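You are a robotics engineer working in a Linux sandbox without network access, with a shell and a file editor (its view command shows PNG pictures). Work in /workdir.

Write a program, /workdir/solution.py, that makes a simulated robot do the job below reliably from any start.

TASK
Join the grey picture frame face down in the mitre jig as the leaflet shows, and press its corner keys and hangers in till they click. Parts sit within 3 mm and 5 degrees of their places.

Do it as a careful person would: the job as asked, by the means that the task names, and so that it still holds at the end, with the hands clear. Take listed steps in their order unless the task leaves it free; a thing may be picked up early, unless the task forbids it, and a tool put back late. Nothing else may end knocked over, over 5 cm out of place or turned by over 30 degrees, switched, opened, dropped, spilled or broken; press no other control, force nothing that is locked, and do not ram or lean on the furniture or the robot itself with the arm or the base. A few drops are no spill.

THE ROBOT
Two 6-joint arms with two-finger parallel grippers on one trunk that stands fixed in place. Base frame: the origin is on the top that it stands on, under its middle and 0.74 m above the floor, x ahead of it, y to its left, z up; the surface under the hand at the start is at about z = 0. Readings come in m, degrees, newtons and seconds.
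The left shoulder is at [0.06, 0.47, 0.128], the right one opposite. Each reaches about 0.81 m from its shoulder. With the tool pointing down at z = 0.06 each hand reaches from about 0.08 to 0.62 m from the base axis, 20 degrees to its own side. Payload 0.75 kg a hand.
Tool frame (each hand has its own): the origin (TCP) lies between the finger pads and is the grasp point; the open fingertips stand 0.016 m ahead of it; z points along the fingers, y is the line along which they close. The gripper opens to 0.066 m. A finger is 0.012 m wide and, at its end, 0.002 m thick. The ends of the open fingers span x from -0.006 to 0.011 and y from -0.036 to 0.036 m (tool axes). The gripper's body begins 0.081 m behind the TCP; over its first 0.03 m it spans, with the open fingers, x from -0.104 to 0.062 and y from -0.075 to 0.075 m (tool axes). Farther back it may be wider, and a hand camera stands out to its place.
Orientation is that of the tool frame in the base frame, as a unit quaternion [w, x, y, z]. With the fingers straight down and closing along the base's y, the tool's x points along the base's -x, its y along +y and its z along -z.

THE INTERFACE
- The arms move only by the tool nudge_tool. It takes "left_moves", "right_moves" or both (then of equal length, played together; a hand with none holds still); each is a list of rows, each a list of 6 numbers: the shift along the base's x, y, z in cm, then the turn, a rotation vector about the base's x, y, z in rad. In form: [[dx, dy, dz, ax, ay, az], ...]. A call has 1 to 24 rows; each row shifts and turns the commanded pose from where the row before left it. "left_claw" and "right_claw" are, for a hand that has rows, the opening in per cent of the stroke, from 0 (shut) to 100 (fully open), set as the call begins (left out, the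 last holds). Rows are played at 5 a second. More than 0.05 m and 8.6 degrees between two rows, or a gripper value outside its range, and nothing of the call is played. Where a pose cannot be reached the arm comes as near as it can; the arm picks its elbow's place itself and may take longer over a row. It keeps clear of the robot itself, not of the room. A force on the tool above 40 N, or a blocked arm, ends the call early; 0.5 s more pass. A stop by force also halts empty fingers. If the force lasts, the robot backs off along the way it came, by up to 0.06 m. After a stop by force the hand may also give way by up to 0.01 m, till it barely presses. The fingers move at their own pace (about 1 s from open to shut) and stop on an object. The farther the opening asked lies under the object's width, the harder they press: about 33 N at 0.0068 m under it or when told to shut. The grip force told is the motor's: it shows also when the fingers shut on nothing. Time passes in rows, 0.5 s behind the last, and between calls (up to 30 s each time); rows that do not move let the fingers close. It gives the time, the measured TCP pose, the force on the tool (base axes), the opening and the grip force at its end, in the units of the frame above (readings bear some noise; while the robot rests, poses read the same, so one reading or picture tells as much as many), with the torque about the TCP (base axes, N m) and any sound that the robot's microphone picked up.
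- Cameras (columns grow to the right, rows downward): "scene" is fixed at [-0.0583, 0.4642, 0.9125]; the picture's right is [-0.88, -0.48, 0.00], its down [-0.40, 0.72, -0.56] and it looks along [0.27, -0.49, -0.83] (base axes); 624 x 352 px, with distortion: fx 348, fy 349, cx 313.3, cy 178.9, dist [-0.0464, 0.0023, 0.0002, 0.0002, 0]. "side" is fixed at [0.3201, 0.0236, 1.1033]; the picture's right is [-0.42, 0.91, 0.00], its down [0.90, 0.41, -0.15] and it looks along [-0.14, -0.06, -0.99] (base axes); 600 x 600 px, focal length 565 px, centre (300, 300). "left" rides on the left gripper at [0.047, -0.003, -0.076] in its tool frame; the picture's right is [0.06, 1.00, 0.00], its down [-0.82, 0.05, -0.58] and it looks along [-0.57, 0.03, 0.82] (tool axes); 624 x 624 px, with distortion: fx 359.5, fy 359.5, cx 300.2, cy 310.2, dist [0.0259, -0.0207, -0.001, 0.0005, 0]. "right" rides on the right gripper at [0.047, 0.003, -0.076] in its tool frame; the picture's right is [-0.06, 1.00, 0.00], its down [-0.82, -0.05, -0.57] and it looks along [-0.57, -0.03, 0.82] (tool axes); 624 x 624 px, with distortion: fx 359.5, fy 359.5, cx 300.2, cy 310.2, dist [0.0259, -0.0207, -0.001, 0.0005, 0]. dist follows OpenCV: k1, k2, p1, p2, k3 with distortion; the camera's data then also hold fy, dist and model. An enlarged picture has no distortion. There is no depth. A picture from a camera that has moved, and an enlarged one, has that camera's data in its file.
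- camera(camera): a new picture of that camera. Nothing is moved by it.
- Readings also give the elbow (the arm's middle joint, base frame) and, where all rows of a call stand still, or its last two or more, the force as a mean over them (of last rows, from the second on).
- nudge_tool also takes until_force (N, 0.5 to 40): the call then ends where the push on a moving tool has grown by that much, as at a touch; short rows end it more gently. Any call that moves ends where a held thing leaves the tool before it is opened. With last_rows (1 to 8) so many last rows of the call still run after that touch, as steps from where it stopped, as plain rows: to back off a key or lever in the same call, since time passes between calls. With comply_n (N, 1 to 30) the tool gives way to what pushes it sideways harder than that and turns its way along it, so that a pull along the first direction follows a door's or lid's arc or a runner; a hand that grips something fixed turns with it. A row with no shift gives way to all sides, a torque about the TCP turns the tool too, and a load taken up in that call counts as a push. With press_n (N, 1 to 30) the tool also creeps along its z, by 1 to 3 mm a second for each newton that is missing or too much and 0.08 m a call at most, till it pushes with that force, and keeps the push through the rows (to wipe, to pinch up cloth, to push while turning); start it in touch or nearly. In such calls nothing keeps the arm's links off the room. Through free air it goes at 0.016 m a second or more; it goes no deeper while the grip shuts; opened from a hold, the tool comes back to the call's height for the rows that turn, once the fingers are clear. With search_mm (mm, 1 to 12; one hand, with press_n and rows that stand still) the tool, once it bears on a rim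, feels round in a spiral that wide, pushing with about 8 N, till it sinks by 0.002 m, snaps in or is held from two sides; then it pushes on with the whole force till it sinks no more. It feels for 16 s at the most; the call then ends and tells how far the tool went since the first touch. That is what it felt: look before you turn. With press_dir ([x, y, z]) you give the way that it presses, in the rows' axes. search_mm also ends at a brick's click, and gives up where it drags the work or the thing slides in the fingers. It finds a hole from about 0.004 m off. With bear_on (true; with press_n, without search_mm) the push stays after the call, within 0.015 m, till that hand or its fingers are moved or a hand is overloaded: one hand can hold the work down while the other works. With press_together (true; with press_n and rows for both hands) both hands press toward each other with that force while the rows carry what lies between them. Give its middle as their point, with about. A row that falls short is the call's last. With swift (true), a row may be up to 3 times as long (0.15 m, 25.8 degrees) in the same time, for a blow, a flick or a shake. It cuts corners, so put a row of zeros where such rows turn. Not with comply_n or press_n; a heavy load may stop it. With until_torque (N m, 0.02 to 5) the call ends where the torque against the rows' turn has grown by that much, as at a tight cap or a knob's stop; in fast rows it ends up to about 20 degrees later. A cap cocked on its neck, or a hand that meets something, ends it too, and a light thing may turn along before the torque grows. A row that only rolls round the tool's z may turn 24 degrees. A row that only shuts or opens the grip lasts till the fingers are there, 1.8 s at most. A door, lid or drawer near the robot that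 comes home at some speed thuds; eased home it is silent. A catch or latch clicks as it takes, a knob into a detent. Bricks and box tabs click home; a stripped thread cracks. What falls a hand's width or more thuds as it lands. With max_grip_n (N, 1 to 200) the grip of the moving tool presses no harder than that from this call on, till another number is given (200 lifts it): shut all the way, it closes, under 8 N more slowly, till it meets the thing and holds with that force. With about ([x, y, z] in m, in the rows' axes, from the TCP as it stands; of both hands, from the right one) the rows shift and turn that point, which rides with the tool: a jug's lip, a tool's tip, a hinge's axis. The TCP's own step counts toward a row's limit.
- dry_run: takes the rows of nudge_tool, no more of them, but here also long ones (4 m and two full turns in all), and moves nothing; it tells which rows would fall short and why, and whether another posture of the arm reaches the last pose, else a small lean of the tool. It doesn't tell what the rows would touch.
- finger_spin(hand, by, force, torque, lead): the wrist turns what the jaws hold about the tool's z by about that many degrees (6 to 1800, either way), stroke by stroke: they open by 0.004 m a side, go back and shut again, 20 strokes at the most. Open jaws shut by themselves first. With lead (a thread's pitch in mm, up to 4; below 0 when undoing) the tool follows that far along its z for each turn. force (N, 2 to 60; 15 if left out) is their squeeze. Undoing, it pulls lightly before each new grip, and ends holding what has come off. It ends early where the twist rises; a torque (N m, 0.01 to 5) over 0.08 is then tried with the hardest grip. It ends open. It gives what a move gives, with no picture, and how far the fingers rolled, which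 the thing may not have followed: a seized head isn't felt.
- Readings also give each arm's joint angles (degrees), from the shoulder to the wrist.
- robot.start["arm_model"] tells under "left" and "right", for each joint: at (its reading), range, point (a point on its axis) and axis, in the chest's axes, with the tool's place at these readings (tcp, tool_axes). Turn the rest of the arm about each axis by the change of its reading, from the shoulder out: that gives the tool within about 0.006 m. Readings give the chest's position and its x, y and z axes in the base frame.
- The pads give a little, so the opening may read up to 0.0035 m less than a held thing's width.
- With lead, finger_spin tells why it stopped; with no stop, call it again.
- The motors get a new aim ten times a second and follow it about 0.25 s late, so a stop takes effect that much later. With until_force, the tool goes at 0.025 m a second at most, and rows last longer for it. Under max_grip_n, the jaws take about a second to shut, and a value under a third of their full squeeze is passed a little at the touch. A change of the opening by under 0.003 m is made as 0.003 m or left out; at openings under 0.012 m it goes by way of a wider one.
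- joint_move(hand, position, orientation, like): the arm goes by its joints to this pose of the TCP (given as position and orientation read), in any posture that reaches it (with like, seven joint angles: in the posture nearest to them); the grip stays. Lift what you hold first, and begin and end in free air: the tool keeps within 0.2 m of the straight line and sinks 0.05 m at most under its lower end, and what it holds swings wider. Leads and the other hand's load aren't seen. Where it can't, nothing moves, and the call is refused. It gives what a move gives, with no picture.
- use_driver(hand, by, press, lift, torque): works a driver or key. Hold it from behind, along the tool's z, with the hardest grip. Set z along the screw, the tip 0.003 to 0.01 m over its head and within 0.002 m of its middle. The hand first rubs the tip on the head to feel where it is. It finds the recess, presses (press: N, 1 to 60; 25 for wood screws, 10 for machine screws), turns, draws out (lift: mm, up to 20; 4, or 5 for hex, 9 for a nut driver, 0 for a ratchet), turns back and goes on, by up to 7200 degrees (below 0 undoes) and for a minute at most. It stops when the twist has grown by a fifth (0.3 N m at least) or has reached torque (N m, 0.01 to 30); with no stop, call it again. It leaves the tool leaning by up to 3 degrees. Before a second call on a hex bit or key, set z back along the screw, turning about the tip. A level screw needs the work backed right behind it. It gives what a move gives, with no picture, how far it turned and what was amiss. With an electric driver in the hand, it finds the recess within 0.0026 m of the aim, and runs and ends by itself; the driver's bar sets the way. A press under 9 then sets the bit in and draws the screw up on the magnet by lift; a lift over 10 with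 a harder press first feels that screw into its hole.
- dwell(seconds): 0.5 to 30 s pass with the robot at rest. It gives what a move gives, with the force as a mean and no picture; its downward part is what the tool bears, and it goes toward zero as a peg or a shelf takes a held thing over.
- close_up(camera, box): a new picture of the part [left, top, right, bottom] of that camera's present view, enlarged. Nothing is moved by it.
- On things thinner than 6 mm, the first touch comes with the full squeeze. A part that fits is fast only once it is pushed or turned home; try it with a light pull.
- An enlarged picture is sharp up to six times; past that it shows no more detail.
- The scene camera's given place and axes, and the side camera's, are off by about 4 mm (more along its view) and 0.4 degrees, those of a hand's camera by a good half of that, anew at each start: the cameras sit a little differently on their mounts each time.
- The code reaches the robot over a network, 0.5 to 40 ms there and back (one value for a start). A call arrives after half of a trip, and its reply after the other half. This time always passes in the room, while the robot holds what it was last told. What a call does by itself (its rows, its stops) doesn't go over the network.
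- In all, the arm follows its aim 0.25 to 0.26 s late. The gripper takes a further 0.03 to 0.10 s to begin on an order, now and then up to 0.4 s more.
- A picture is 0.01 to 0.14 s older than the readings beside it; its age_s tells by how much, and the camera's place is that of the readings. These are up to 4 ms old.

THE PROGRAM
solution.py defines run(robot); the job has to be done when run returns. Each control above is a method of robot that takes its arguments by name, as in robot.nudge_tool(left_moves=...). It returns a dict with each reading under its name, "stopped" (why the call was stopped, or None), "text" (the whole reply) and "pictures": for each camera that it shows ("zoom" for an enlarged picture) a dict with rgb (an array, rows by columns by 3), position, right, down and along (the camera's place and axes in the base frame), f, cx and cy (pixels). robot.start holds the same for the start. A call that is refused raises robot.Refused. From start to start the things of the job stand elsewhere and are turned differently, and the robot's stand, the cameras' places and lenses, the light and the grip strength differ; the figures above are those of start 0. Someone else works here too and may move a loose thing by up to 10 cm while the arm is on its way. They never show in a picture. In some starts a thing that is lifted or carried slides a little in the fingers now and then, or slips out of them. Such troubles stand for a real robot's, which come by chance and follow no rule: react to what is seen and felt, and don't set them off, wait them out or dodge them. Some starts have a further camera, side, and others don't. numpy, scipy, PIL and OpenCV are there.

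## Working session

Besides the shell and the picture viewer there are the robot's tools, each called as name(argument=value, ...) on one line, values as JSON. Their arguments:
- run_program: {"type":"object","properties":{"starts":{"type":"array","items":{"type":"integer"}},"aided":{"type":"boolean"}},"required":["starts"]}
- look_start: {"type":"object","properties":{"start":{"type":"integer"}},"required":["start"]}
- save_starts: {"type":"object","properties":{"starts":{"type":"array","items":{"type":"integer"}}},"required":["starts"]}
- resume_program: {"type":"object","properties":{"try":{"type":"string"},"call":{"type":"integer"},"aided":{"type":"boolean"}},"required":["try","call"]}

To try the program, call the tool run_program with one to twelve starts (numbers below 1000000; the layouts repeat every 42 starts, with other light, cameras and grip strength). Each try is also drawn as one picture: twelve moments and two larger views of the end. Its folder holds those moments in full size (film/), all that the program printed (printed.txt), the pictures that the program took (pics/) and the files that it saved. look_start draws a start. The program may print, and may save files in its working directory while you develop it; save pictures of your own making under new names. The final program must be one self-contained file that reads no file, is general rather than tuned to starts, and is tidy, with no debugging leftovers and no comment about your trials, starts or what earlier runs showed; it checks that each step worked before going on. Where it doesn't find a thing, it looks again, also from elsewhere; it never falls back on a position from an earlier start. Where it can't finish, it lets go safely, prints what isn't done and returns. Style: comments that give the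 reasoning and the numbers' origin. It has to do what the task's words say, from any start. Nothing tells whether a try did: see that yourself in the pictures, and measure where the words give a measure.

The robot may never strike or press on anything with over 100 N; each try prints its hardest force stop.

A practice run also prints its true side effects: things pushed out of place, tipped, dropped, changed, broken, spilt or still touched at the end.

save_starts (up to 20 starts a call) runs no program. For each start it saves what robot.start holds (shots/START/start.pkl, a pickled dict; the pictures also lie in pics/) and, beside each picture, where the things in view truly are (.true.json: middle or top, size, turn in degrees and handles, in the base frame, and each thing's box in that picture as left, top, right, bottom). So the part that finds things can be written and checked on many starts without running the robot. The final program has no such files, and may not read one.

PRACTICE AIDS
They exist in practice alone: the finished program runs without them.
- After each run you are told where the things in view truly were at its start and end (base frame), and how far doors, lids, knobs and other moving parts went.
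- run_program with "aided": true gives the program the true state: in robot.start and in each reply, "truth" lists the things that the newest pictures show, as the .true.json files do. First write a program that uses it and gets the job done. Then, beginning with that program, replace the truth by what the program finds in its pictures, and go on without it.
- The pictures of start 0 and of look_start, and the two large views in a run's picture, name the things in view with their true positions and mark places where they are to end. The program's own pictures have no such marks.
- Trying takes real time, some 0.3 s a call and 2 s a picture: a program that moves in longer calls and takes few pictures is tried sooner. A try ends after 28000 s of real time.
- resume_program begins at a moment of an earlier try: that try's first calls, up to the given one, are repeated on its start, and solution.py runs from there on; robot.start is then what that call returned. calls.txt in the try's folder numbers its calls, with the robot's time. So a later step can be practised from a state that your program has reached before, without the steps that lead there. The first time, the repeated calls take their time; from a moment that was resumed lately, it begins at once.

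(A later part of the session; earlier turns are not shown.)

```bash
cd /workdir && cat src/10_geometry.py src/20_shapes.py src/25_models.py src/30_vision.py
```

```text
import itertools

import cv2
import numpy as np
from scipy.linalg import block_diag
from scipy.spatial import ConvexHull
from scipy.spatial.transform import Rotation

MM = 1e-3
DEG = np.pi / 180
X, Y, Z = np.eye(3)


class Trouble(Exception):
    """A step did not work; the job looks again and takes it up from what it finds."""


# ----------------------------------------------------------------------------- rigid motions
# A pose is a 4 x 4 matrix. A small change of it is (shift, rotation vector) in its own frame.

def norm(v):
    return np.linalg.norm(v, axis=-1)


def unit(v):
    return v / norm(v)[..., None]


def rot(vector):
    return cv2.Rodrigues(np.asarray(vector, float))[0]


def about(axis, angles):
    """Rotation matrices about one axis, for an array of angles."""
    K, angles = skew(axis), np.asarray(angles)[..., None, None]
    return np.eye(3) + np.sin(angles) * K + (1 - np.cos(angles)) * (K @ K)


def rotvec(matrix):
    return Rotation.from_matrix(matrix[:3, :3]).as_rotvec()


def angle(matrix):
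    return np.arccos(np.clip((np.trace(matrix[:3, :3]) - 1) / 2, -1, 1))


def pose(position=(0, 0, 0), rotation=np.eye(3)):
    T = np.zeros(np.broadcast_shapes(np.shape(position)[:-1], rotation.shape[:-2]) + (4, 4))
    T[..., :3, :3], T[..., :3, 3], T[..., 3, 3] = rotation, position, 1
    return T


def placed(x, y, z, yaw=0):
    """A level pose, from millimetres and degrees."""
    return pose(np.array([x, y, z]) * MM, about(Z, yaw * DEG))


def inv(T):
    return pose(-T[:3, :3].T @ T[:3, 3], T[:3, :3].T)


def apply(T, points):
    points = np.asarray(points)
    return points @ T[..., :3, :3].swapaxes(-1, -2) + (T[..., None, :3, 3] if T.ndim > 2 else T[:3, 3])


def shifted(T, shift):
    return pose(T[..., :3, 3] + shift, T[..., :3, :3])


def motion(change):
    return pose(change[:3], rot(change[3:]))


def difference(T, reference):
    """The change that takes reference to T."""
    D = inv(reference) @ T
    return np.r_[D[:3, 3], rotvec(D)]


def skew(v):
    return np.array([[0, -v[2], v[1]], [v[2], 0, -v[0]], [-v[1], v[0], 0]])


def adjoint(T):
    """Carries a small change from T's own frame to the frame that T is given in."""
    R = T[:3, :3]
    return np.block([[R, skew(T[:3, 3]) @ R], [np.zeros((3, 3)), R]])


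def spread(shift, turn, frame=np.eye(4)):
    """Covariance of a pose that is unsure by so many mm and degrees along and about frame's axes."""
    A = adjoint(frame) * np.r_[np.ones(3) * shift * MM, np.ones(3) * turn * DEG]
    return A @ A.T


# ----------------------------------------------------------------------------- shapes

class Shape:
    """A union of convex solids (in mm), with points strung along its edges to match to pictures.

    The bulk solids hide things and are in the way like the others, but their edges aren't used."""

    def __init__(self, solids, spacing, holes=(), bulk=()):
        self.solids = [np.asarray(s, float) * MM for s in (*solids, *bulk)]
        self.count, self.faces, rows = len(solids), [], []
        for index, corners in enumerate(self.solids):
            hull = ConvexHull(corners)
            self.faces.append(np.unique(hull.equations.round(7), axis=0))
            for i, j in ((i, j) for i, near in enumerate(hull.neighbors) for j in near if i < j):
                n1, n2 = hull.equations[[i, j], :3]
                if n1 @ n2 < 0.9999 and index < self.count:
                    a, b = corners[np.intersect1d(hull.simplices[i], hull.simplices[j])]
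                    count = max(1, round(norm(b - a) / (spacing * MM)))
                    rows += [[*(a + (b - a) * (k + 0.5) / count), *unit(b - a), *n1, *n2]
                             for k in range(count)]
        self.planes = np.vstack(self.faces)
        self.first = np.cumsum([0] + [len(f) for f in self.faces[:-1]])
        self.corners = np.vstack(self.solids)
        self.middle = (self.corners.min(0) + self.corners.max(0)) / 2
        self.radius = norm(self.corners - self.middle).max()
        self.holes = np.reshape([place for place, _ in holes], (-1, 3)) * MM
        rows = np.array(rows)
        rims = [[(x + radius * np.cos(a)) * MM, (y + radius * np.sin(a)) * MM, z * MM,
                 -np.sin(a), np.cos(a), 0, *Z, -np.cos(a), -np.sin(a), 0]
                for (x, y, z), radius in holes for a in np.arange(20) * np.pi / 10]
        rows = np.vstack([rows[self._real_edges(rows)], *rims])
        self.points, self.tangents, self.n1, self.n2 = np.split(rows, 4, axis=1)
        # The facets that stand for a round surface show only where they form the outline.
        self.smooth = (self.n1 * self.n2).sum(1) > np.cos(25 * DEG)
        self.rim = np.arange(len(rows)) >= len(rows) - len(rims)

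    def _real_edges(self, rows):
        """Drops edge points buried in another solid, and seams where two solids lie flush."""
        points, tangents, n1, n2 = np.split(rows, 4, axis=1)
        keep = self.distance(points) > -0.01 * MM
        for own, other in ((n1, n2), (n2, n1)):
            onward = np.cross(tangents, own)
            beyond = points + 0.3 * MM * onward * np.sign((onward * other).sum(1))[:, None]
            keep &= ~((self.distance(beyond - 0.01 * MM * own) < 0)
                      & (self.distance(beyond + 0.01 * MM * own) > 0))
        once = np.unique(points.round(5), axis=0, return_index=True)[1]
        return keep & np.isin(np.arange(len(rows)), once)

    def distance(self, points):
        """Signed distance from the surface; beside an edge it errs on the near side."""
        heights = points @ self.planes[:, :3].T + self.planes[:, 3]
        return np.maximum.reduceat(heights, self.first, axis=-1).min(-1)

    def edges(self, eye, outline=False):
        """The edge points that show to the eye (or only the outline and the holes), and their way outward."""
        sight = unit(eye - self.points)
        f1, f2 = (sight * self.n1).sum(1), (sight * self.n2).sum(1)
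        plain = (np.maximum(f1, f2) > 0.02) & ((f1 * f2 < 0) | ~(self.smooth | outline))
        index = np.flatnonzero(np.where(self.rim, f1 > 0.1, plain))
        index = index[~self.hides(eye, self.points[index])]
        across = unit(np.cross(self.tangents[index], sight[index]))
        across *= np.where((across * (self.n1 * ~self.rim[:, None] + self.n2)[index]).sum(1) < 0, -1, 1)[:, None]
        if outline:
            beside = self.points[index] + 0.4 * MM * across
            free = self.rim[index] | ~self.hides(eye, eye + 2 * (beside - eye), bulk=False)
            index, across = index[free], across[free]
        return index, across

    def hides(self, eye, points, bulk=True):
        """Which points have the shape between themselves and the eye."""
        sight = points - eye
        hidden = norm(np.cross(unit(sight), self.middle - eye)) < self.radius + 2 * MM
        if hidden.any():
            height = self.planes[:, :3] @ eye + self.planes[:, 3] + 0.05 * MM
            slope = sight[hidden] @ self.planes[:, :3].T + 1e-12
            crossing = -height / slope
            enter = np.maximum.reduceat(np.where(slope < 0, crossing, 0), self.first, axis=1)
            leave = np.minimum.reduceat(np.where(slope > 0, crossing, 1), self.first, axis=1)
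            met = np.maximum(enter, 0) < np.minimum(leave, 1)
            hidden[hidden] = met[:, :None if bulk else self.count].any(1)
        return hidden


def box(x, y, z):
    return list(itertools.product(x, y, z))


def prism(outline, z):
    return [(x, y, h) for x, y in outline for h in z]


def turned(x, y, profile):
    """A round solid about a vertical line; profile lists (radius, z)."""
    return [(x + r * np.cos(a), y + r * np.sin(a), z)
            for r, z in profile for a in np.arange(16) * np.pi / 8]


def rounded(width, depth, r):
    """The outline of a rectangle from the origin, with round corners."""
    centres = (width - r, depth - r), (r, depth - r), (r, r), (width - r, r)
    return [(x + r * np.cos(a), y + r * np.sin(a))
            for k, (x, y) in enumerate(centres) for a in (k + np.arange(5) / 4) * np.pi / 2]


# ----------------------------------------------------------------------------- the things
# All sizes are in mm, measured by fitting these shapes to enlarged pictures of the things.

SIGNS = list(itertools.product((1, -1), (1, -1)))


def moulding(length, drilled):
    """x runs along it, y towards the rebate, and z = 0 is its back, where the holes are."""
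    def mitred(y0, y1):
        return [(s * (length / 2 - 14 - y), y) for s in (1, -1) for y in (y0, y1)]
    holes = [((s * (length / 2 - 36), -3, 0), 3.75) for s in (1, -1)]
    holes += [((s * 16, -3, 0), 2.7) for s in (1, -1) if drilled]
    return Shape([prism(mitred(-14, 8), (-20, 0)), prism(mitred(8, 14), (-20, -8))], 2.5, holes)


def stop(x, y, top):
    """One of the jig's orange stops; its chamfer leads a moulding in from 2.5 mm off."""
    (x0, x1), (y0, y1) = sorted(x), sorted(y)
    return box(x, y, (14, top - 4)) + box((x0 + 2.5, x1 - 2.5), (y0 + 2.5, y1 - 2.5), (top,))


JIG = Shape([s for a, b in SIGNS for s in (stop((a * 90.4, a * 102.4), (b * 70.4, b * 132.4), 27),
                                           stop((a * 40.4, a * 90.4), (b * 120.4, b * 132.4), 27),
                                           stop((a * 39.4, a * 61.4), (b * 69.4, b * 91.4), 24))],
            3, bulk=[box((-115, 115), (-145, 145), (0, 14))])

# The leaflet's steps 2 to 5: name, shape, and place in the jig, with the long edge outward.
MOULDINGS = [("drilled long moulding", moulding(240, True), placed(76, 0, 34, 90)),
             ("plain long moulding", moulding(240, False), placed(-76, 0, 34, -90)),
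             ("drilled short moulding", moulding(180, True), placed(0, 106, 34, 180)),
             ("plain short moulding", moulding(180, False), placed(0, -106, 34, 0))]

# A key's origin is its outer corner, a hanger's its middle; z = 0 rests on the frame's back.
# The key's edges are bevelled, so its outline is that of a body 0.45 mm thinner each way.
KEY_PINS, HANGER_PINS = np.array([(32, 7, 0), (7, 32, 0)]), np.array([(16, 0, 0), (-16, 0, 0)])
KEY = Shape([prism(rounded(39, 14, 3.75), (0.45, 8.55)), prism(rounded(14, 39, 3.75), (0.45, 8.55)),
             *(turned(x, y, [(3.45, 0.45), (3.45, -6.2), (2.5, -8.7)]) for x, y, _ in KEY_PINS)], 1.3)
HANGER = Shape([box((-21, 21), (-4.8, 4.8), (6.25, 8.3)),
                *(box((s * 21, s * 11.2), (-4.8, 4.8), (0, 6.25)) for s in (1, -1)),
                *(turned(x, y, [(2.4, 0), (2.4, -6.1), (1.3, -8.6)]) for x, y, _ in HANGER_PINS)], 1.2)

MOULDING_BOARD = Shape([box((-135, 135), (-125, 125), (0, 6))], 4)
KEY_BLOCKS, HANGER_BLOCKS = list(itertools.product((8, -72), (57.5, -38))), [(80.5, 55), (80.5, -40)]
FITTINGS_BOARD = Shape(
    [box((-115, 115), (-100, 100), (0, 6)),
     *(box((x - 24, x + 24), (y - 24, y + 24), (6, 17)) for x, y in KEY_BLOCKS),
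     *(box((x - 7, x + 7), (y - 24, y + 24), (6, 17)) for x, y in HANGER_BLOCKS)], 3,
    [*(((x + s, y + s, 17), 4.2) for x, y in KEY_BLOCKS for s in (12.5, -12.5)),
     *(((x, y + s, 17), 3.2) for x, y in HANGER_BLOCKS for s in (16, -16))])

# The leaflet's origin is the middle of its foot; it leans back by 30 degrees.
LEAFLET = Shape([[(x + back, y, z) for x, z in ((0, 1), (152, 265)) for back in (0, 2) for y in (-210, 210)]], 6)

# The robot's own standing parts, in the base frame: the camera pole's foot and the arms' bases.
STANDS = Shape([turned(0, 0, [(55, 0), (55, 45), (35, 130)]),
                *(turned(60, y, profile) for y in (470, -470)
                  for profile in ([(110, 0), (110, 15)], [(65, 0), (65, 190)]))], 20)

# The hand's frame has the tool's axes, and its origin midway between the two fingertips.
TIP = placed(3, 0, 16)
STROKE = 66 * MM
# The cameras' given places in the tool's frame.
MOUNTS = {"left": pose(np.array([47, -2.8, -76]) * MM, rot(np.array([-28.08, -26.44, 83.63]) * DEG)),
          "right": pose(np.array([47, 2.8, -76]) * MM, rot(np.array([-26.88, -28.54, 90.22]) * DEG))}


def finger(side):
    """A wedge, 10 mm wide at its tip; side is the sign of its y."""
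    def section(back):
        return box((-5 - 0.357 * back, 5 + 0.196 * back),
                   (side * 0.098 * back, side * (1.66 + 0.448 * back)), (-back,))
    across = side * 6, side * 33
    return section(0) + section(66), box((-25, 20), across, (-54,)) + box((-28, 30), across, (-66, -84))


def fingers(opening):
    return [np.add(solid, (0, side * opening / MM / 2, 0)) for side in (1, -1) for solid in finger(side)]


# The rest of the hand: the fingers' rail, the camera, the housing opposite it, and the wrist.
HAND_BODY = [box((-30, 28), (-75, 75), (-97, -118)), box((35, 59), (-14, 14), (-84, -110)),
             box((-107, -30), (-24, 24), (-108, -150)), box((-38, 32), (-35, 35), (-118, -240))]


# ----------------------------------------------------------------------------- pictures

# Brightness, red over green and green over blue. Taken of logarithms, a shadow only shifts the
# first, and a colour cast only shifts the other two.
TONES = np.float32([[1 / 3, 1 / 3, 1 / 3], [1, -1, 0], [0, 1, -1]])

# The least and the greatest tones of each colour, less those of the table top in the same camera.
COLOURS = {"orange": ((-1.6, 0.38, -9), (9, 9, 9)),
           "wood": ((-1.3, 0.035, 0.02), (9, 0.3, 9)),
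           "grey": ((-1.5, -0.135, -0.22), (9, -0.06, -0.11)),
           "white": ((-0.9, -0.06, -0.15), (9, 0.02, -0.055)),
           "brass": ((-2, 0.08, 0.45), (9, 0.44, 9))}


class View:
    """A picture, freed of lens distortion."""

    def __init__(self, picture):
        rgb = picture["rgb"]
        self.f = picture["f"]
        self.centre = np.array([picture["cx"], picture["cy"]]) - 0.5
        self.valid = np.ones(rgb.shape[:2], np.uint8)
        if "dist" in picture:
            given, wanted = (np.array([[self.f, 0, self.centre[0]], [0, fy, self.centre[1]], [0, 0, 1]])
                             for fy in (picture["fy"], self.f))
            maps = cv2.initUndistortRectifyMap(given, np.asarray(picture["dist"]), None, wanted,
                                               rgb.shape[1::-1], cv2.CV_32FC1)
            rgb = cv2.remap(rgb, *maps, cv2.INTER_CUBIC, borderMode=cv2.BORDER_REPLICATE)
            self.valid = cv2.remap(self.valid, *maps, cv2.INTER_NEAREST)
        self.rgb = rgb
        axes = np.array([picture["right"], picture["down"], picture["along"]]).T
        self.pose = pose(picture["position"], Rotation.from_matrix(axes).as_matrix())
        self.soft = cv2.GaussianBlur(rgb.astype(np.float32), (0, 0), 0.7) + 8
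        self.tones = cv2.transform(np.log(self.soft), TONES)
        self.table, self.masks = None, {}

    def mask(self, colour):
        """From 0 to 1, how surely each pixel has the colour."""
        if colour not in self.masks:
            tones = cv2.GaussianBlur(self.tones, (0, 0), 0.8) - self.table
            least, most = np.float32(COLOURS[colour])
            inside = (np.minimum(tones - least, most - tones) / np.float32([0.3, 0.03, 0.04])).min(2)
            self.masks[colour] = cv2.GaussianBlur(np.clip(inside + 0.5, 0, 1), (0, 0), 0.8)
        return self.masks[colour]

    def project(self, points):
        """Pixels of points given in the camera's frame."""
        return np.clip(points[..., :2] / np.maximum(points[..., 2:], 1e-3) * self.f + self.centre, -2e4, 2e4)

    def rays(self, pixels):
        flat = (np.asarray(pixels, float) - self.centre) / self.f
        return np.concatenate([flat, np.ones_like(flat[..., :1])], -1)

    def shows(self, pixels):
        return sample(self.valid, np.r_[pixels, [(0, 0)]][:, None], cv2.INTER_NEAREST)[:-1, 0] > 0

    def silhouette(self, solids, T, grow=0):
        """The pixels covered by convex solids that stand at T in the camera's frame."""
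        image = np.zeros_like(self.valid)
        for corners in solids:
            points = apply(T, corners)
            points = points[points[:, 2] > 0.005]
            if len(points) > 2:
                outline = cv2.convexHull((self.project(points) * 8).round().astype(np.int32))
                cv2.fillConvexPoly(image, outline, 1, shift=3)
        return cv2.dilate(image, np.ones((2 * grow + 1,) * 2)) > 0


def sample(image, pixels, how=cv2.INTER_LINEAR, border=cv2.BORDER_CONSTANT):
    return cv2.remap(image, pixels.astype(np.float32), None, how, borderMode=border)


def visible_edges(view, shape, T, covers=(), outline=False):
    """The edge points of shape, at T in the camera's frame, that the picture should show.

    Gives their numbers, their pixels, and the edges' normals in the picture, pointing outward."""
    index, across = shape.edges(inv(T)[:3, 3], outline)
    points = apply(T, shape.points[index])
    seen = (points[:, 2] > 0.02) & view.shows(view.project(points))
    # Drawn 4 mm nearer, the points aren't hidden by what they rest on if the pose is a little off.
    for other, place in covers:
        back = inv(place)
        seen[seen] = ~other.hides(back[:3, 3], apply(back, (points - 4 * MM * unit(points))[seen]))
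    index, across = index[seen], across[seen]
    pixels, ahead, outside = (view.project(apply(T, shape.points[index] + 1e-5 * step))
                              for step in (0, shape.tangents[index], across))
    normals = unit((ahead - pixels)[:, ::-1] * [1, -1] + 1e-12)
    normals *= np.where((normals * (outside - pixels)).sum(1) < 0, -1, 1)[:, None]
    return index, pixels, normals


def edge_candidates(view, pixels, normals, rim, reach, mask):
    """Offsets and weights of the picture's edges along each normal.

    On a hole's rim only steps into the dark count; elsewhere, with a mask, only steps out of it."""
    steps = np.arange(-reach - 1, reach + 2, dtype=float)
    line = pixels[:, None] + steps[:, None] * normals[:, None]
    sideways = (normals[:, ::-1] * [1, -1])[:, None]

    def along(image):
        return sum(sample(image, line + s * sideways, border=cv2.BORDER_REPLICATE) for s in (-1.5, 0, 1.5)) / 3
    profile = along(view.soft)
    change = (np.gradient(profile, axis=1) / profile) @ TONES.T
    # Hue counts double: shadows have none. 0.012 a pixel is about three times the grain.
    strength = np.sqrt(change ** 2 @ np.float32([1, 4, 4])) / 0.012
    strength[rim] = np.maximum(-change[rim, :, 0], 0) / 0.03
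    # An edge lies where the plain values change fastest, not their logarithms.
    steep = strength * profile.mean(2)
    if mask is not None:
        steep[~rim] = strength[~rim] = np.maximum(-np.gradient(along(mask), axis=1), 0)[~rim] / 0.02
    before, here, after, strength = steep[:, :-2], steep[:, 1:-1], steep[:, 2:], strength[:, 1:-1]
    peak = (here > before) & (here >= after) & (strength > 1)
    peak &= sample(view.valid, line[:, 1:-1], cv2.INTER_NEAREST) > 0
    offsets = steps[1:-1] + 0.5 * (after - before) / np.maximum(2 * here - before - after, 1e-6) * peak
    weights = peak * strength ** 2 / (strength ** 2 + 9)
    best = np.argsort(-weights, axis=1)[:, :6]
    return np.take_along_axis(offsets, best, 1), np.take_along_axis(weights, best, 1)


class Fit:
    """A shape's pose in the camera's frame, its covariance, and how well the edges agree."""

    def __init__(self, T, cov, score=0.0, count=0):
        self.T, self.cov, self.score, self.count = T, cov, score, count


def edge_motion(view, T, points, normals):
    """How many pixels each edge point moves along its normal for a small change of the pose T."""
    inside = apply(T, points)
    pull = np.c_[normals, -(normals * inside[:, :2]).sum(1) / inside[:, 2]] * view.f / inside[:, 2:]
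    pull = pull @ T[:3, :3]
    return np.c_[pull, np.cross(points, pull)]


def fit_edges(view, shape, prior, cov, covers=(), mask=None):
    """Moves shape from its prior pose onto the picture's edges.

    Each point looks for its edge in a band as wide as the prior is unsure of it, and the bands
    narrow down to a pixel. While they are wide, only the holes and the colour mask's outline are used."""
    T, stiffness = prior, np.linalg.inv(cov)
    index, _, normals = visible_edges(view, shape, T, covers)
    if len(index) < 8:
        return Fit(T, cov)
    J = edge_motion(view, T, shape.points[index], normals)
    unsure = np.sqrt(((J @ cov) * J).sum(1).mean())
    for band in np.geomspace(max(unsure, 2), 0.5, 2 + int(1.5 * np.log2(max(unsure, 2)))):
        coarse = mask is not None and band > 2
        index, pixels, normals = visible_edges(view, shape, T, covers, coarse)
        if len(index) < 8:
            return Fit(T, cov)
        J = edge_motion(view, T, shape.points[index], normals)
        width = np.hypot(0.9, band * np.sqrt(((J @ cov) * J).sum(1)) / unsure)
        offsets, weights = edge_candidates(view, pixels, normals, shape.rim[index],
                                           int(min(2.5 * width.max() + 2, 90)), mask if coarse else None)
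        # Neighbouring points err alike, so all of them count as some sixty independent ones.
        share = 1 / apply(T, shape.points[index])[:, 2]
        share /= share.sum()
        trust = share * min(len(index), 60) / (0.25 + 0.1 * width ** 2)
        away, change = difference(T, prior), np.zeros(6)
        for _ in range(8):
            match = weights * np.exp(-0.5 * ((offsets - (J @ change)[:, None]) / width[:, None]) ** 2)
            total = match.sum(1) + 1e-9
            goal = (match * offsets).sum(1) / total
            weighted = J.T * (trust * total / (total + 0.15))
            info = weighted @ J
            change = np.linalg.solve(info + stiffness, weighted @ goal - stiffness @ away)
        T = T @ motion(change)
    return Fit(T, np.linalg.inv(info + stiffness), share @ match.max(1), len(index))
```

```bash
cd /workdir && cat src/40_chain.py src/45_calibration.py src/47_relief.py src/55_search.py
```

```text
# ----------------------------------------------------------------------------- an arm's geometry

class Chain:
    """Waist, shoulder, elbow and a three-axis wrist, sized from the robot's own description.

    The left arm is the right one's mirror image; here the angles of both count the same way."""

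    def __init__(self, start, side):
        model = start["arm_model"][side]
        _, shoulder, _, elbow, _, wrist, _ = np.array(model["point"])
        self.shoulder = shoulder + start["chest position"]
        self.upper, self.fore = norm(elbow - shoulder), norm(wrist - elbow)
        self.hand = norm(model["tcp"] - wrist)
        # The upper arm is cranked: at a reading of zero it leans forward by this much.
        outward = np.cross(model["axis"][1], Z) @ (elbow - shoulder)
        self.crank = np.arctan2(outward, (elbow - shoulder)[2]) - model["at"][1] * DEG
        self.limits = np.delete(model["range"], 2, axis=0) * DEG

    def links(self, q):
        """The tool's pose at joint angles q (one set or many), the elbow's place and the wrist's."""
        waist = about(Z, q[..., 0])
        elbow = self.shoulder + (waist @ about(Y, q[..., 1] + self.crank))[..., 2] * self.upper
        forearm = waist @ about(Y, q[..., 1] + q[..., 2])
        wrist = elbow + forearm[..., 2] * self.fore
        R = forearm @ about(Z, q[..., 3]) @ about(Y, q[..., 4]) @ about(Z, q[..., 5])
        return pose(wrist + R[..., 2] * self.hand, R), elbow, wrist

    def forward(self, q):
        return self.links(q)[0]

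    def joints(self, T):
        """The elbow-up angles for a tool pose (or many); the arm is all but straight if it's too far."""
        x, y, z = np.moveaxis(T[..., :3, 3] - T[..., :3, 2] * self.hand - self.shoulder, -1, 0)
        bend = np.arccos(np.clip((x * x + y * y + z * z - self.upper ** 2 - self.fore ** 2)
                                 / (2 * self.upper * self.fore), -1, 0.997))
        lean = np.arctan2(np.hypot(x, y), z) - np.arctan2(self.fore * np.sin(bend),
                                                          self.upper + self.fore * np.cos(bend))
        waist = np.arctan2(y, x)
        W = (about(Z, waist) @ about(Y, lean + bend)).swapaxes(-1, -2) @ T[..., :3, :3]
        return np.stack([waist, lean - self.crank, bend + self.crank, np.arctan2(W[..., 1, 2], W[..., 0, 2]),
                         np.arccos(np.clip(W[..., 2, 2], -1, 1)), np.arctan2(W[..., 2, 1], -W[..., 2, 0])], -1)

    def leverage(self, q):
        """How far (m) the arm's weight hangs out from the shoulder, the elbow and two wrist axes."""
        T, elbow, wrist = self.links(q)
        outward = about(Z, q[..., 0])[..., 0]
        forearm = about(Z, q[..., 0]) @ about(Y, q[..., 1] + q[..., 2])
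        pitch_axis = (forearm @ about(Z, q[..., 3]))[..., 1]
        hang = 0.09 * T[..., :3, 2]
        turning = np.cross(hang, -Z)
        return np.stack([((wrist + hang / 2 - self.shoulder) * outward).sum(-1),
                         ((wrist + hang / 2 - elbow) * outward).sum(-1),
                         (turning * forearm[..., 2]).sum(-1), (turning * pitch_axis).sum(-1)], -1)

    def strain(self, q):
        """A cost for postures near a limit, a straight elbow or a straight wrist; infinite at them."""
        room = np.minimum(q - self.limits[:, 0], self.limits[:, 1] - q).min(-1)
        room = np.minimum.reduce([room, q[..., 2] - self.crank - 4 * DEG, q[..., 4] - 12 * DEG])
        return np.where(room > 6 * DEG, (10 * DEG / np.maximum(room, DEG)) ** 2, np.inf)


# ----------------------------------------------------------------------------- where the cameras truly are

class Calibration:
    """A Kalman filter over each arm's errors and the place (x, y, yaw) of each landmark.

    An arm's errors are an offset of each joint, a sag under its own weight, the camera's seat on
    its mount, and a small wander for all else, which is forgotten as the hand moves on."""

    WANDER = np.r_[[0.5 * MM] * 3, [0.12 * DEG] * 3]
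    DOUBT = np.r_[[3 * DEG] * 5, 5 * DEG, [3 * DEG] * 4, [2.5 * MM] * 3, [0.4 * DEG] * 3, WANDER]
    LANDMARK_DOUBT = [30 * MM, 30 * MM, 8 * DEG]

    def __init__(self, chains):
        size = len(self.DOUBT)
        self.chains = chains
        self.slots = {side: slice(k * size, (k + 1) * size) for k, side in enumerate(chains)}
        self.state, self.doubt = np.zeros(size * len(chains)), np.tile(self.DOUBT, len(chains))
        self.seen_from = {}
        self.forget()

    def forget(self):
        """Keeps the estimates as a first guess, so that the same pictures can be gone through again."""
        self.cov = np.diag(self.doubt ** 2)

    def add(self, name, T):
        self.slots[name] = slice(len(self.state), len(self.state) + 3)
        self.state = np.r_[self.state, T[:2, 3], np.arctan2(T[1, 0], T[0, 0])]
        self.doubt = np.r_[self.doubt, self.LANDMARK_DOUBT]
        self.cov = block_diag(self.cov, np.diag(np.square(self.LANDMARK_DOUBT)))

    def landmark(self, name, state=None):
        x, y, yaw = (self.state if state is None else state)[self.slots[name]]
        return pose((x, y, 0), about(Z, yaw))

    def _errors(self, side, q, state):
        """What has to be added to the joint readings q, and the camera's pose in the tool's frame."""
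        own = state[self.slots[side]]
        sag = own[6:10] * self.chains[side].leverage(q + own[:6])
        return own[:6] + sag @ np.eye(6)[1:5], MOUNTS[side] @ motion(own[10:16] + own[16:])

    def camera(self, side, q, state=None):
        offsets, mount = self._errors(side, q, self.state if state is None else state)
        return self.chains[side].forward(q + offsets) @ mount

    def joints(self, side, camera):
        """The readings at which the camera has this pose (or many)."""
        q = true = self.chains[side].joints(camera @ inv(self._errors(side, np.zeros(6), self.state)[1]))
        for _ in range(2):
            q = true - self._errors(side, q, self.state)[0]
        return q

    def move(self, side, q):
        """Lets the wander fade: to a third over 0.1 m, with a radian counting as 0.2 m."""
        T = self.chains[side].forward(q)
        way = difference(T, self.seen_from.get(side, T))
        kept = np.exp(-(norm(way[:3]) + 0.2 * norm(way[3:])) / 0.1)
        wander = np.arange(self.slots[side].stop - 6, self.slots[side].stop)
        self.state[wander] *= kept
        self.cov[wander] *= kept
        self.cov[:, wander] *= kept
        self.cov[wander, wander] += (1 - kept ** 2) * self.WANDER ** 2
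        self.seen_from[side] = T

    def expect(self, side, q, name):
        """A landmark's pose in the camera's frame, its covariance, and its gain on the state."""
        def seen(state):
            return inv(self.camera(side, q, state)) @ self.landmark(name, state)
        T, H = seen(self.state), np.zeros((6, len(self.state)))
        for k in np.r_[self.slots[side], self.slots[name]]:
            H[:, k] = difference(seen(self.state + 1e-5 * (np.arange(len(self.state)) == k)), T) / 1e-5
        cov = H @ self.cov @ H.T + spread(0.3, 0.1)
        return T, cov, np.linalg.solve(cov, H @ self.cov).T

    def correct(self, expected, fit):
        T, cov, gain = expected
        self.state = self.state + gain @ difference(fit.T, T)
        self.cov = self.cov - gain @ (cov - fit.cov) @ gain.T
        self.cov = (self.cov + self.cov.T) / 2


# ----------------------------------------------------------------------------- what is in the way

class Relief:
    """The height of what stands on the table, on a 2 mm grid."""

    CELL, CORNER, SIZE = 2 * MM, np.array([-0.2, -0.85]), (500, 850)

    def __init__(self, things):
        self.heights = {0: np.zeros(self.SIZE, np.float32)}
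        for shape, T in things:
            for corners, faces in zip(shape.solids, shape.faces):
                corners, normals = apply(T, corners), faces[:, :3] @ T[:3, :3].T
                covered = np.zeros(self.SIZE, np.uint8)
                cv2.fillConvexPoly(covered, cv2.convexHull(self.cells(corners)[:, ::-1].copy()), 1)
                i, j = np.nonzero(covered)
                flat, up = np.c_[i, j] * self.CELL + self.CORNER, normals[:, 2] > 0.05
                top = (normals[up] @ T[:3, 3] - faces[up, 3] - flat @ normals[up, :2].T) / normals[up, 2]
                top = np.clip(top.min(1), corners[:, 2].min(), corners[:, 2].max())
                self.heights[0][i, j] = np.maximum(self.heights[0][i, j], top)

    def cells(self, points):
        cells = ((points[..., :2] - self.CORNER) / self.CELL).round().astype(np.int32)
        return np.clip(cells, 0, np.int32(self.SIZE) - 1)

    def under(self, points, margin=0):
        """The greatest height within margin (mm) of each point."""
        if margin not in self.heights:
            disc = cv2.getStructuringElement(cv2.MORPH_ELLIPSE, (margin + 1, margin + 1))
            self.heights[margin] = cv2.dilate(self.heights[0], disc)
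        cells = self.cells(points)
        return self.heights[margin][cells[..., 0], cells[..., 1]]

    def clearance(self, poses, points, margin):
        """How high the lowest of the points stays above the relief, at each pose."""
        points = apply(poses, points)
        return (points[..., 2] - self.under(points, margin)).min(-1)


WEDGE, BODY = Shape(finger(1)[:1], 3), Shape(HAND_BODY, 22)


def hand_points(opening):
    """Points on the hand's edges: those on the fingers' wedges, closest near the tips, and the rest."""
    near = WEDGE.points[:, 2] > -14 * MM
    tips, rest = (np.vstack(points) + Y * opening / 2 for points in (
        (WEDGE.corners, WEDGE.points[near], WEDGE.points[~near][::3]), (np.multiply(finger(1)[1], MM),)))
    return np.vstack([tips, tips * [1, -1, 1]]), np.vstack([rest, rest * [1, -1, 1], BODY.corners, BODY.points])


# ----------------------------------------------------------------------------- finding a shape in a picture

GRID = np.stack(np.meshgrid(np.arange(0.02, 0.66, 2 * MM), np.arange(-0.62, 0.62, 2 * MM), [0.0],
                            indexing="ij"), -1)[:, :, 0]


def top_view(view, image, height):
    """The image as it lies on a level plane, on a 2 mm grid over the table; zero where it is unseen."""
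    return sample(image, view.project(apply(inv(view.pose), GRID + Z * height)))


def table_tones(views):
    """The table top's tones: it has the commonest hue among the brighter pixels around the work."""
    near = (abs(GRID[..., 0] - 0.265) < 0.165) & (abs(GRID[..., 1]) < 0.5)
    tones = np.vstack([top_view(view, view.tones, 0)[near & (top_view(view, view.valid, 0) > 0)] for view in views])
    tones = tones[tones[:, 0] > np.median(tones[:, 0]) - 0.2]
    counts, red, yellow = np.histogram2d(tones[:, 1], tones[:, 2], 120, [(-0.6, 0.6), (-0.4, 0.8)])
    i, j = np.unravel_index(cv2.GaussianBlur(counts, (0, 0), 2).argmax(), counts.shape)
    return np.median(tones[norm(tones[:, 1:] - (red[i], yellow[j]) - 0.005) < 0.04], axis=0)


def stencil(shape, T):
    """The footprint of shape at T, about the origin, as +1, with a 6 mm rim of -1/2 around it."""
    half = int(norm(apply(T, shape.corners)[:, :2]).max() / (2 * MM)) + 4
    image = np.zeros((2 * half + 1,) * 2, np.float32)
    for corners in shape.solids[:shape.count]:
        cells = (apply(T, corners)[:, 1::-1] / (2 * MM) + half) * 8
        cv2.fillConvexPoly(image, cv2.convexHull(cells.round().astype(np.int32)), 1, shift=3)
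    return 1.5 * image - 0.5 * cv2.dilate(image, np.ones((7, 7)))


def guesses(view, colour, height, rests, free):
    """Places where the free pixels of a colour match a footprint, as (shape, pose), the best first.

    rests lists the shapes and their attitudes. Scores count the area that is explained, so a
    long shape beats a short one that would fit inside it."""
    signed = top_view(view, (2 * view.mask(colour) - 1) * free, height)
    least = 0.2 * (stencil(*rests[-1]) > 0).sum()
    cells = np.argwhere(cv2.medianBlur(signed, 3) > 0)
    if len(cells) < least:
        return []
    rim = int(rests[0][0].radius / (2 * MM))
    window = tuple(map(slice, np.maximum(cells.min(0) - rim, 0), cells.max(0) + rim))
    signed, places, found = signed[window], GRID[window], []
    for shape, T in rests:
        score = cv2.filter2D(signed, -1, stencil(shape, T), borderType=cv2.BORDER_CONSTANT)
        peaks = (score == cv2.dilate(score, np.ones((15, 15)))) & (score > least)
        found += [(s, shape, shifted(T, place)) for s, place in zip(score[peaks], places[peaks])]
    return [(shape, T) for _, shape, T in sorted(found, key=lambda guess: -guess[0])]


def outline_match(view, shape, T, colour, covers=()):
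    """How well the colour ends at the outline of shape (from -1 to 1), and the share of it in sight."""
    index, pixels, normals = visible_edges(view, shape, T, covers, outline=True)
    outer = ~shape.rim[index]
    if outer.sum() < 8:
        return 0.0, 0.0
    inside, outside = (sample(view.mask(colour), (pixels + step * normals)[outer, None]) for step in (-2.5, 3))
    return (inside - outside).mean(), len(index) / len(shape.edges(inv(T)[:3, 3], outline=True)[0])


def identify(view, shape, T):
    """Which moulding of that length lies at T, by its holes; None if they aren't all plain to see."""
    drilled, plain = (m for _, m, _ in MOULDINGS if m.radius == shape.radius)
    pixels = view.project(apply(T, drilled.holes[:, None] + np.outer([0, -8, 8], X * MM)))
    bright = sample(view.tones, pixels)[..., 0]
    dark = bright[:, 1:].min(1) - bright[:, 0] > 0.3
    if view.shows(pixels.reshape(-1, 2)).all() and dark[:2].all() and dark[2] == dark[3]:
        return drilled if dark[2] else plain
    return None
```

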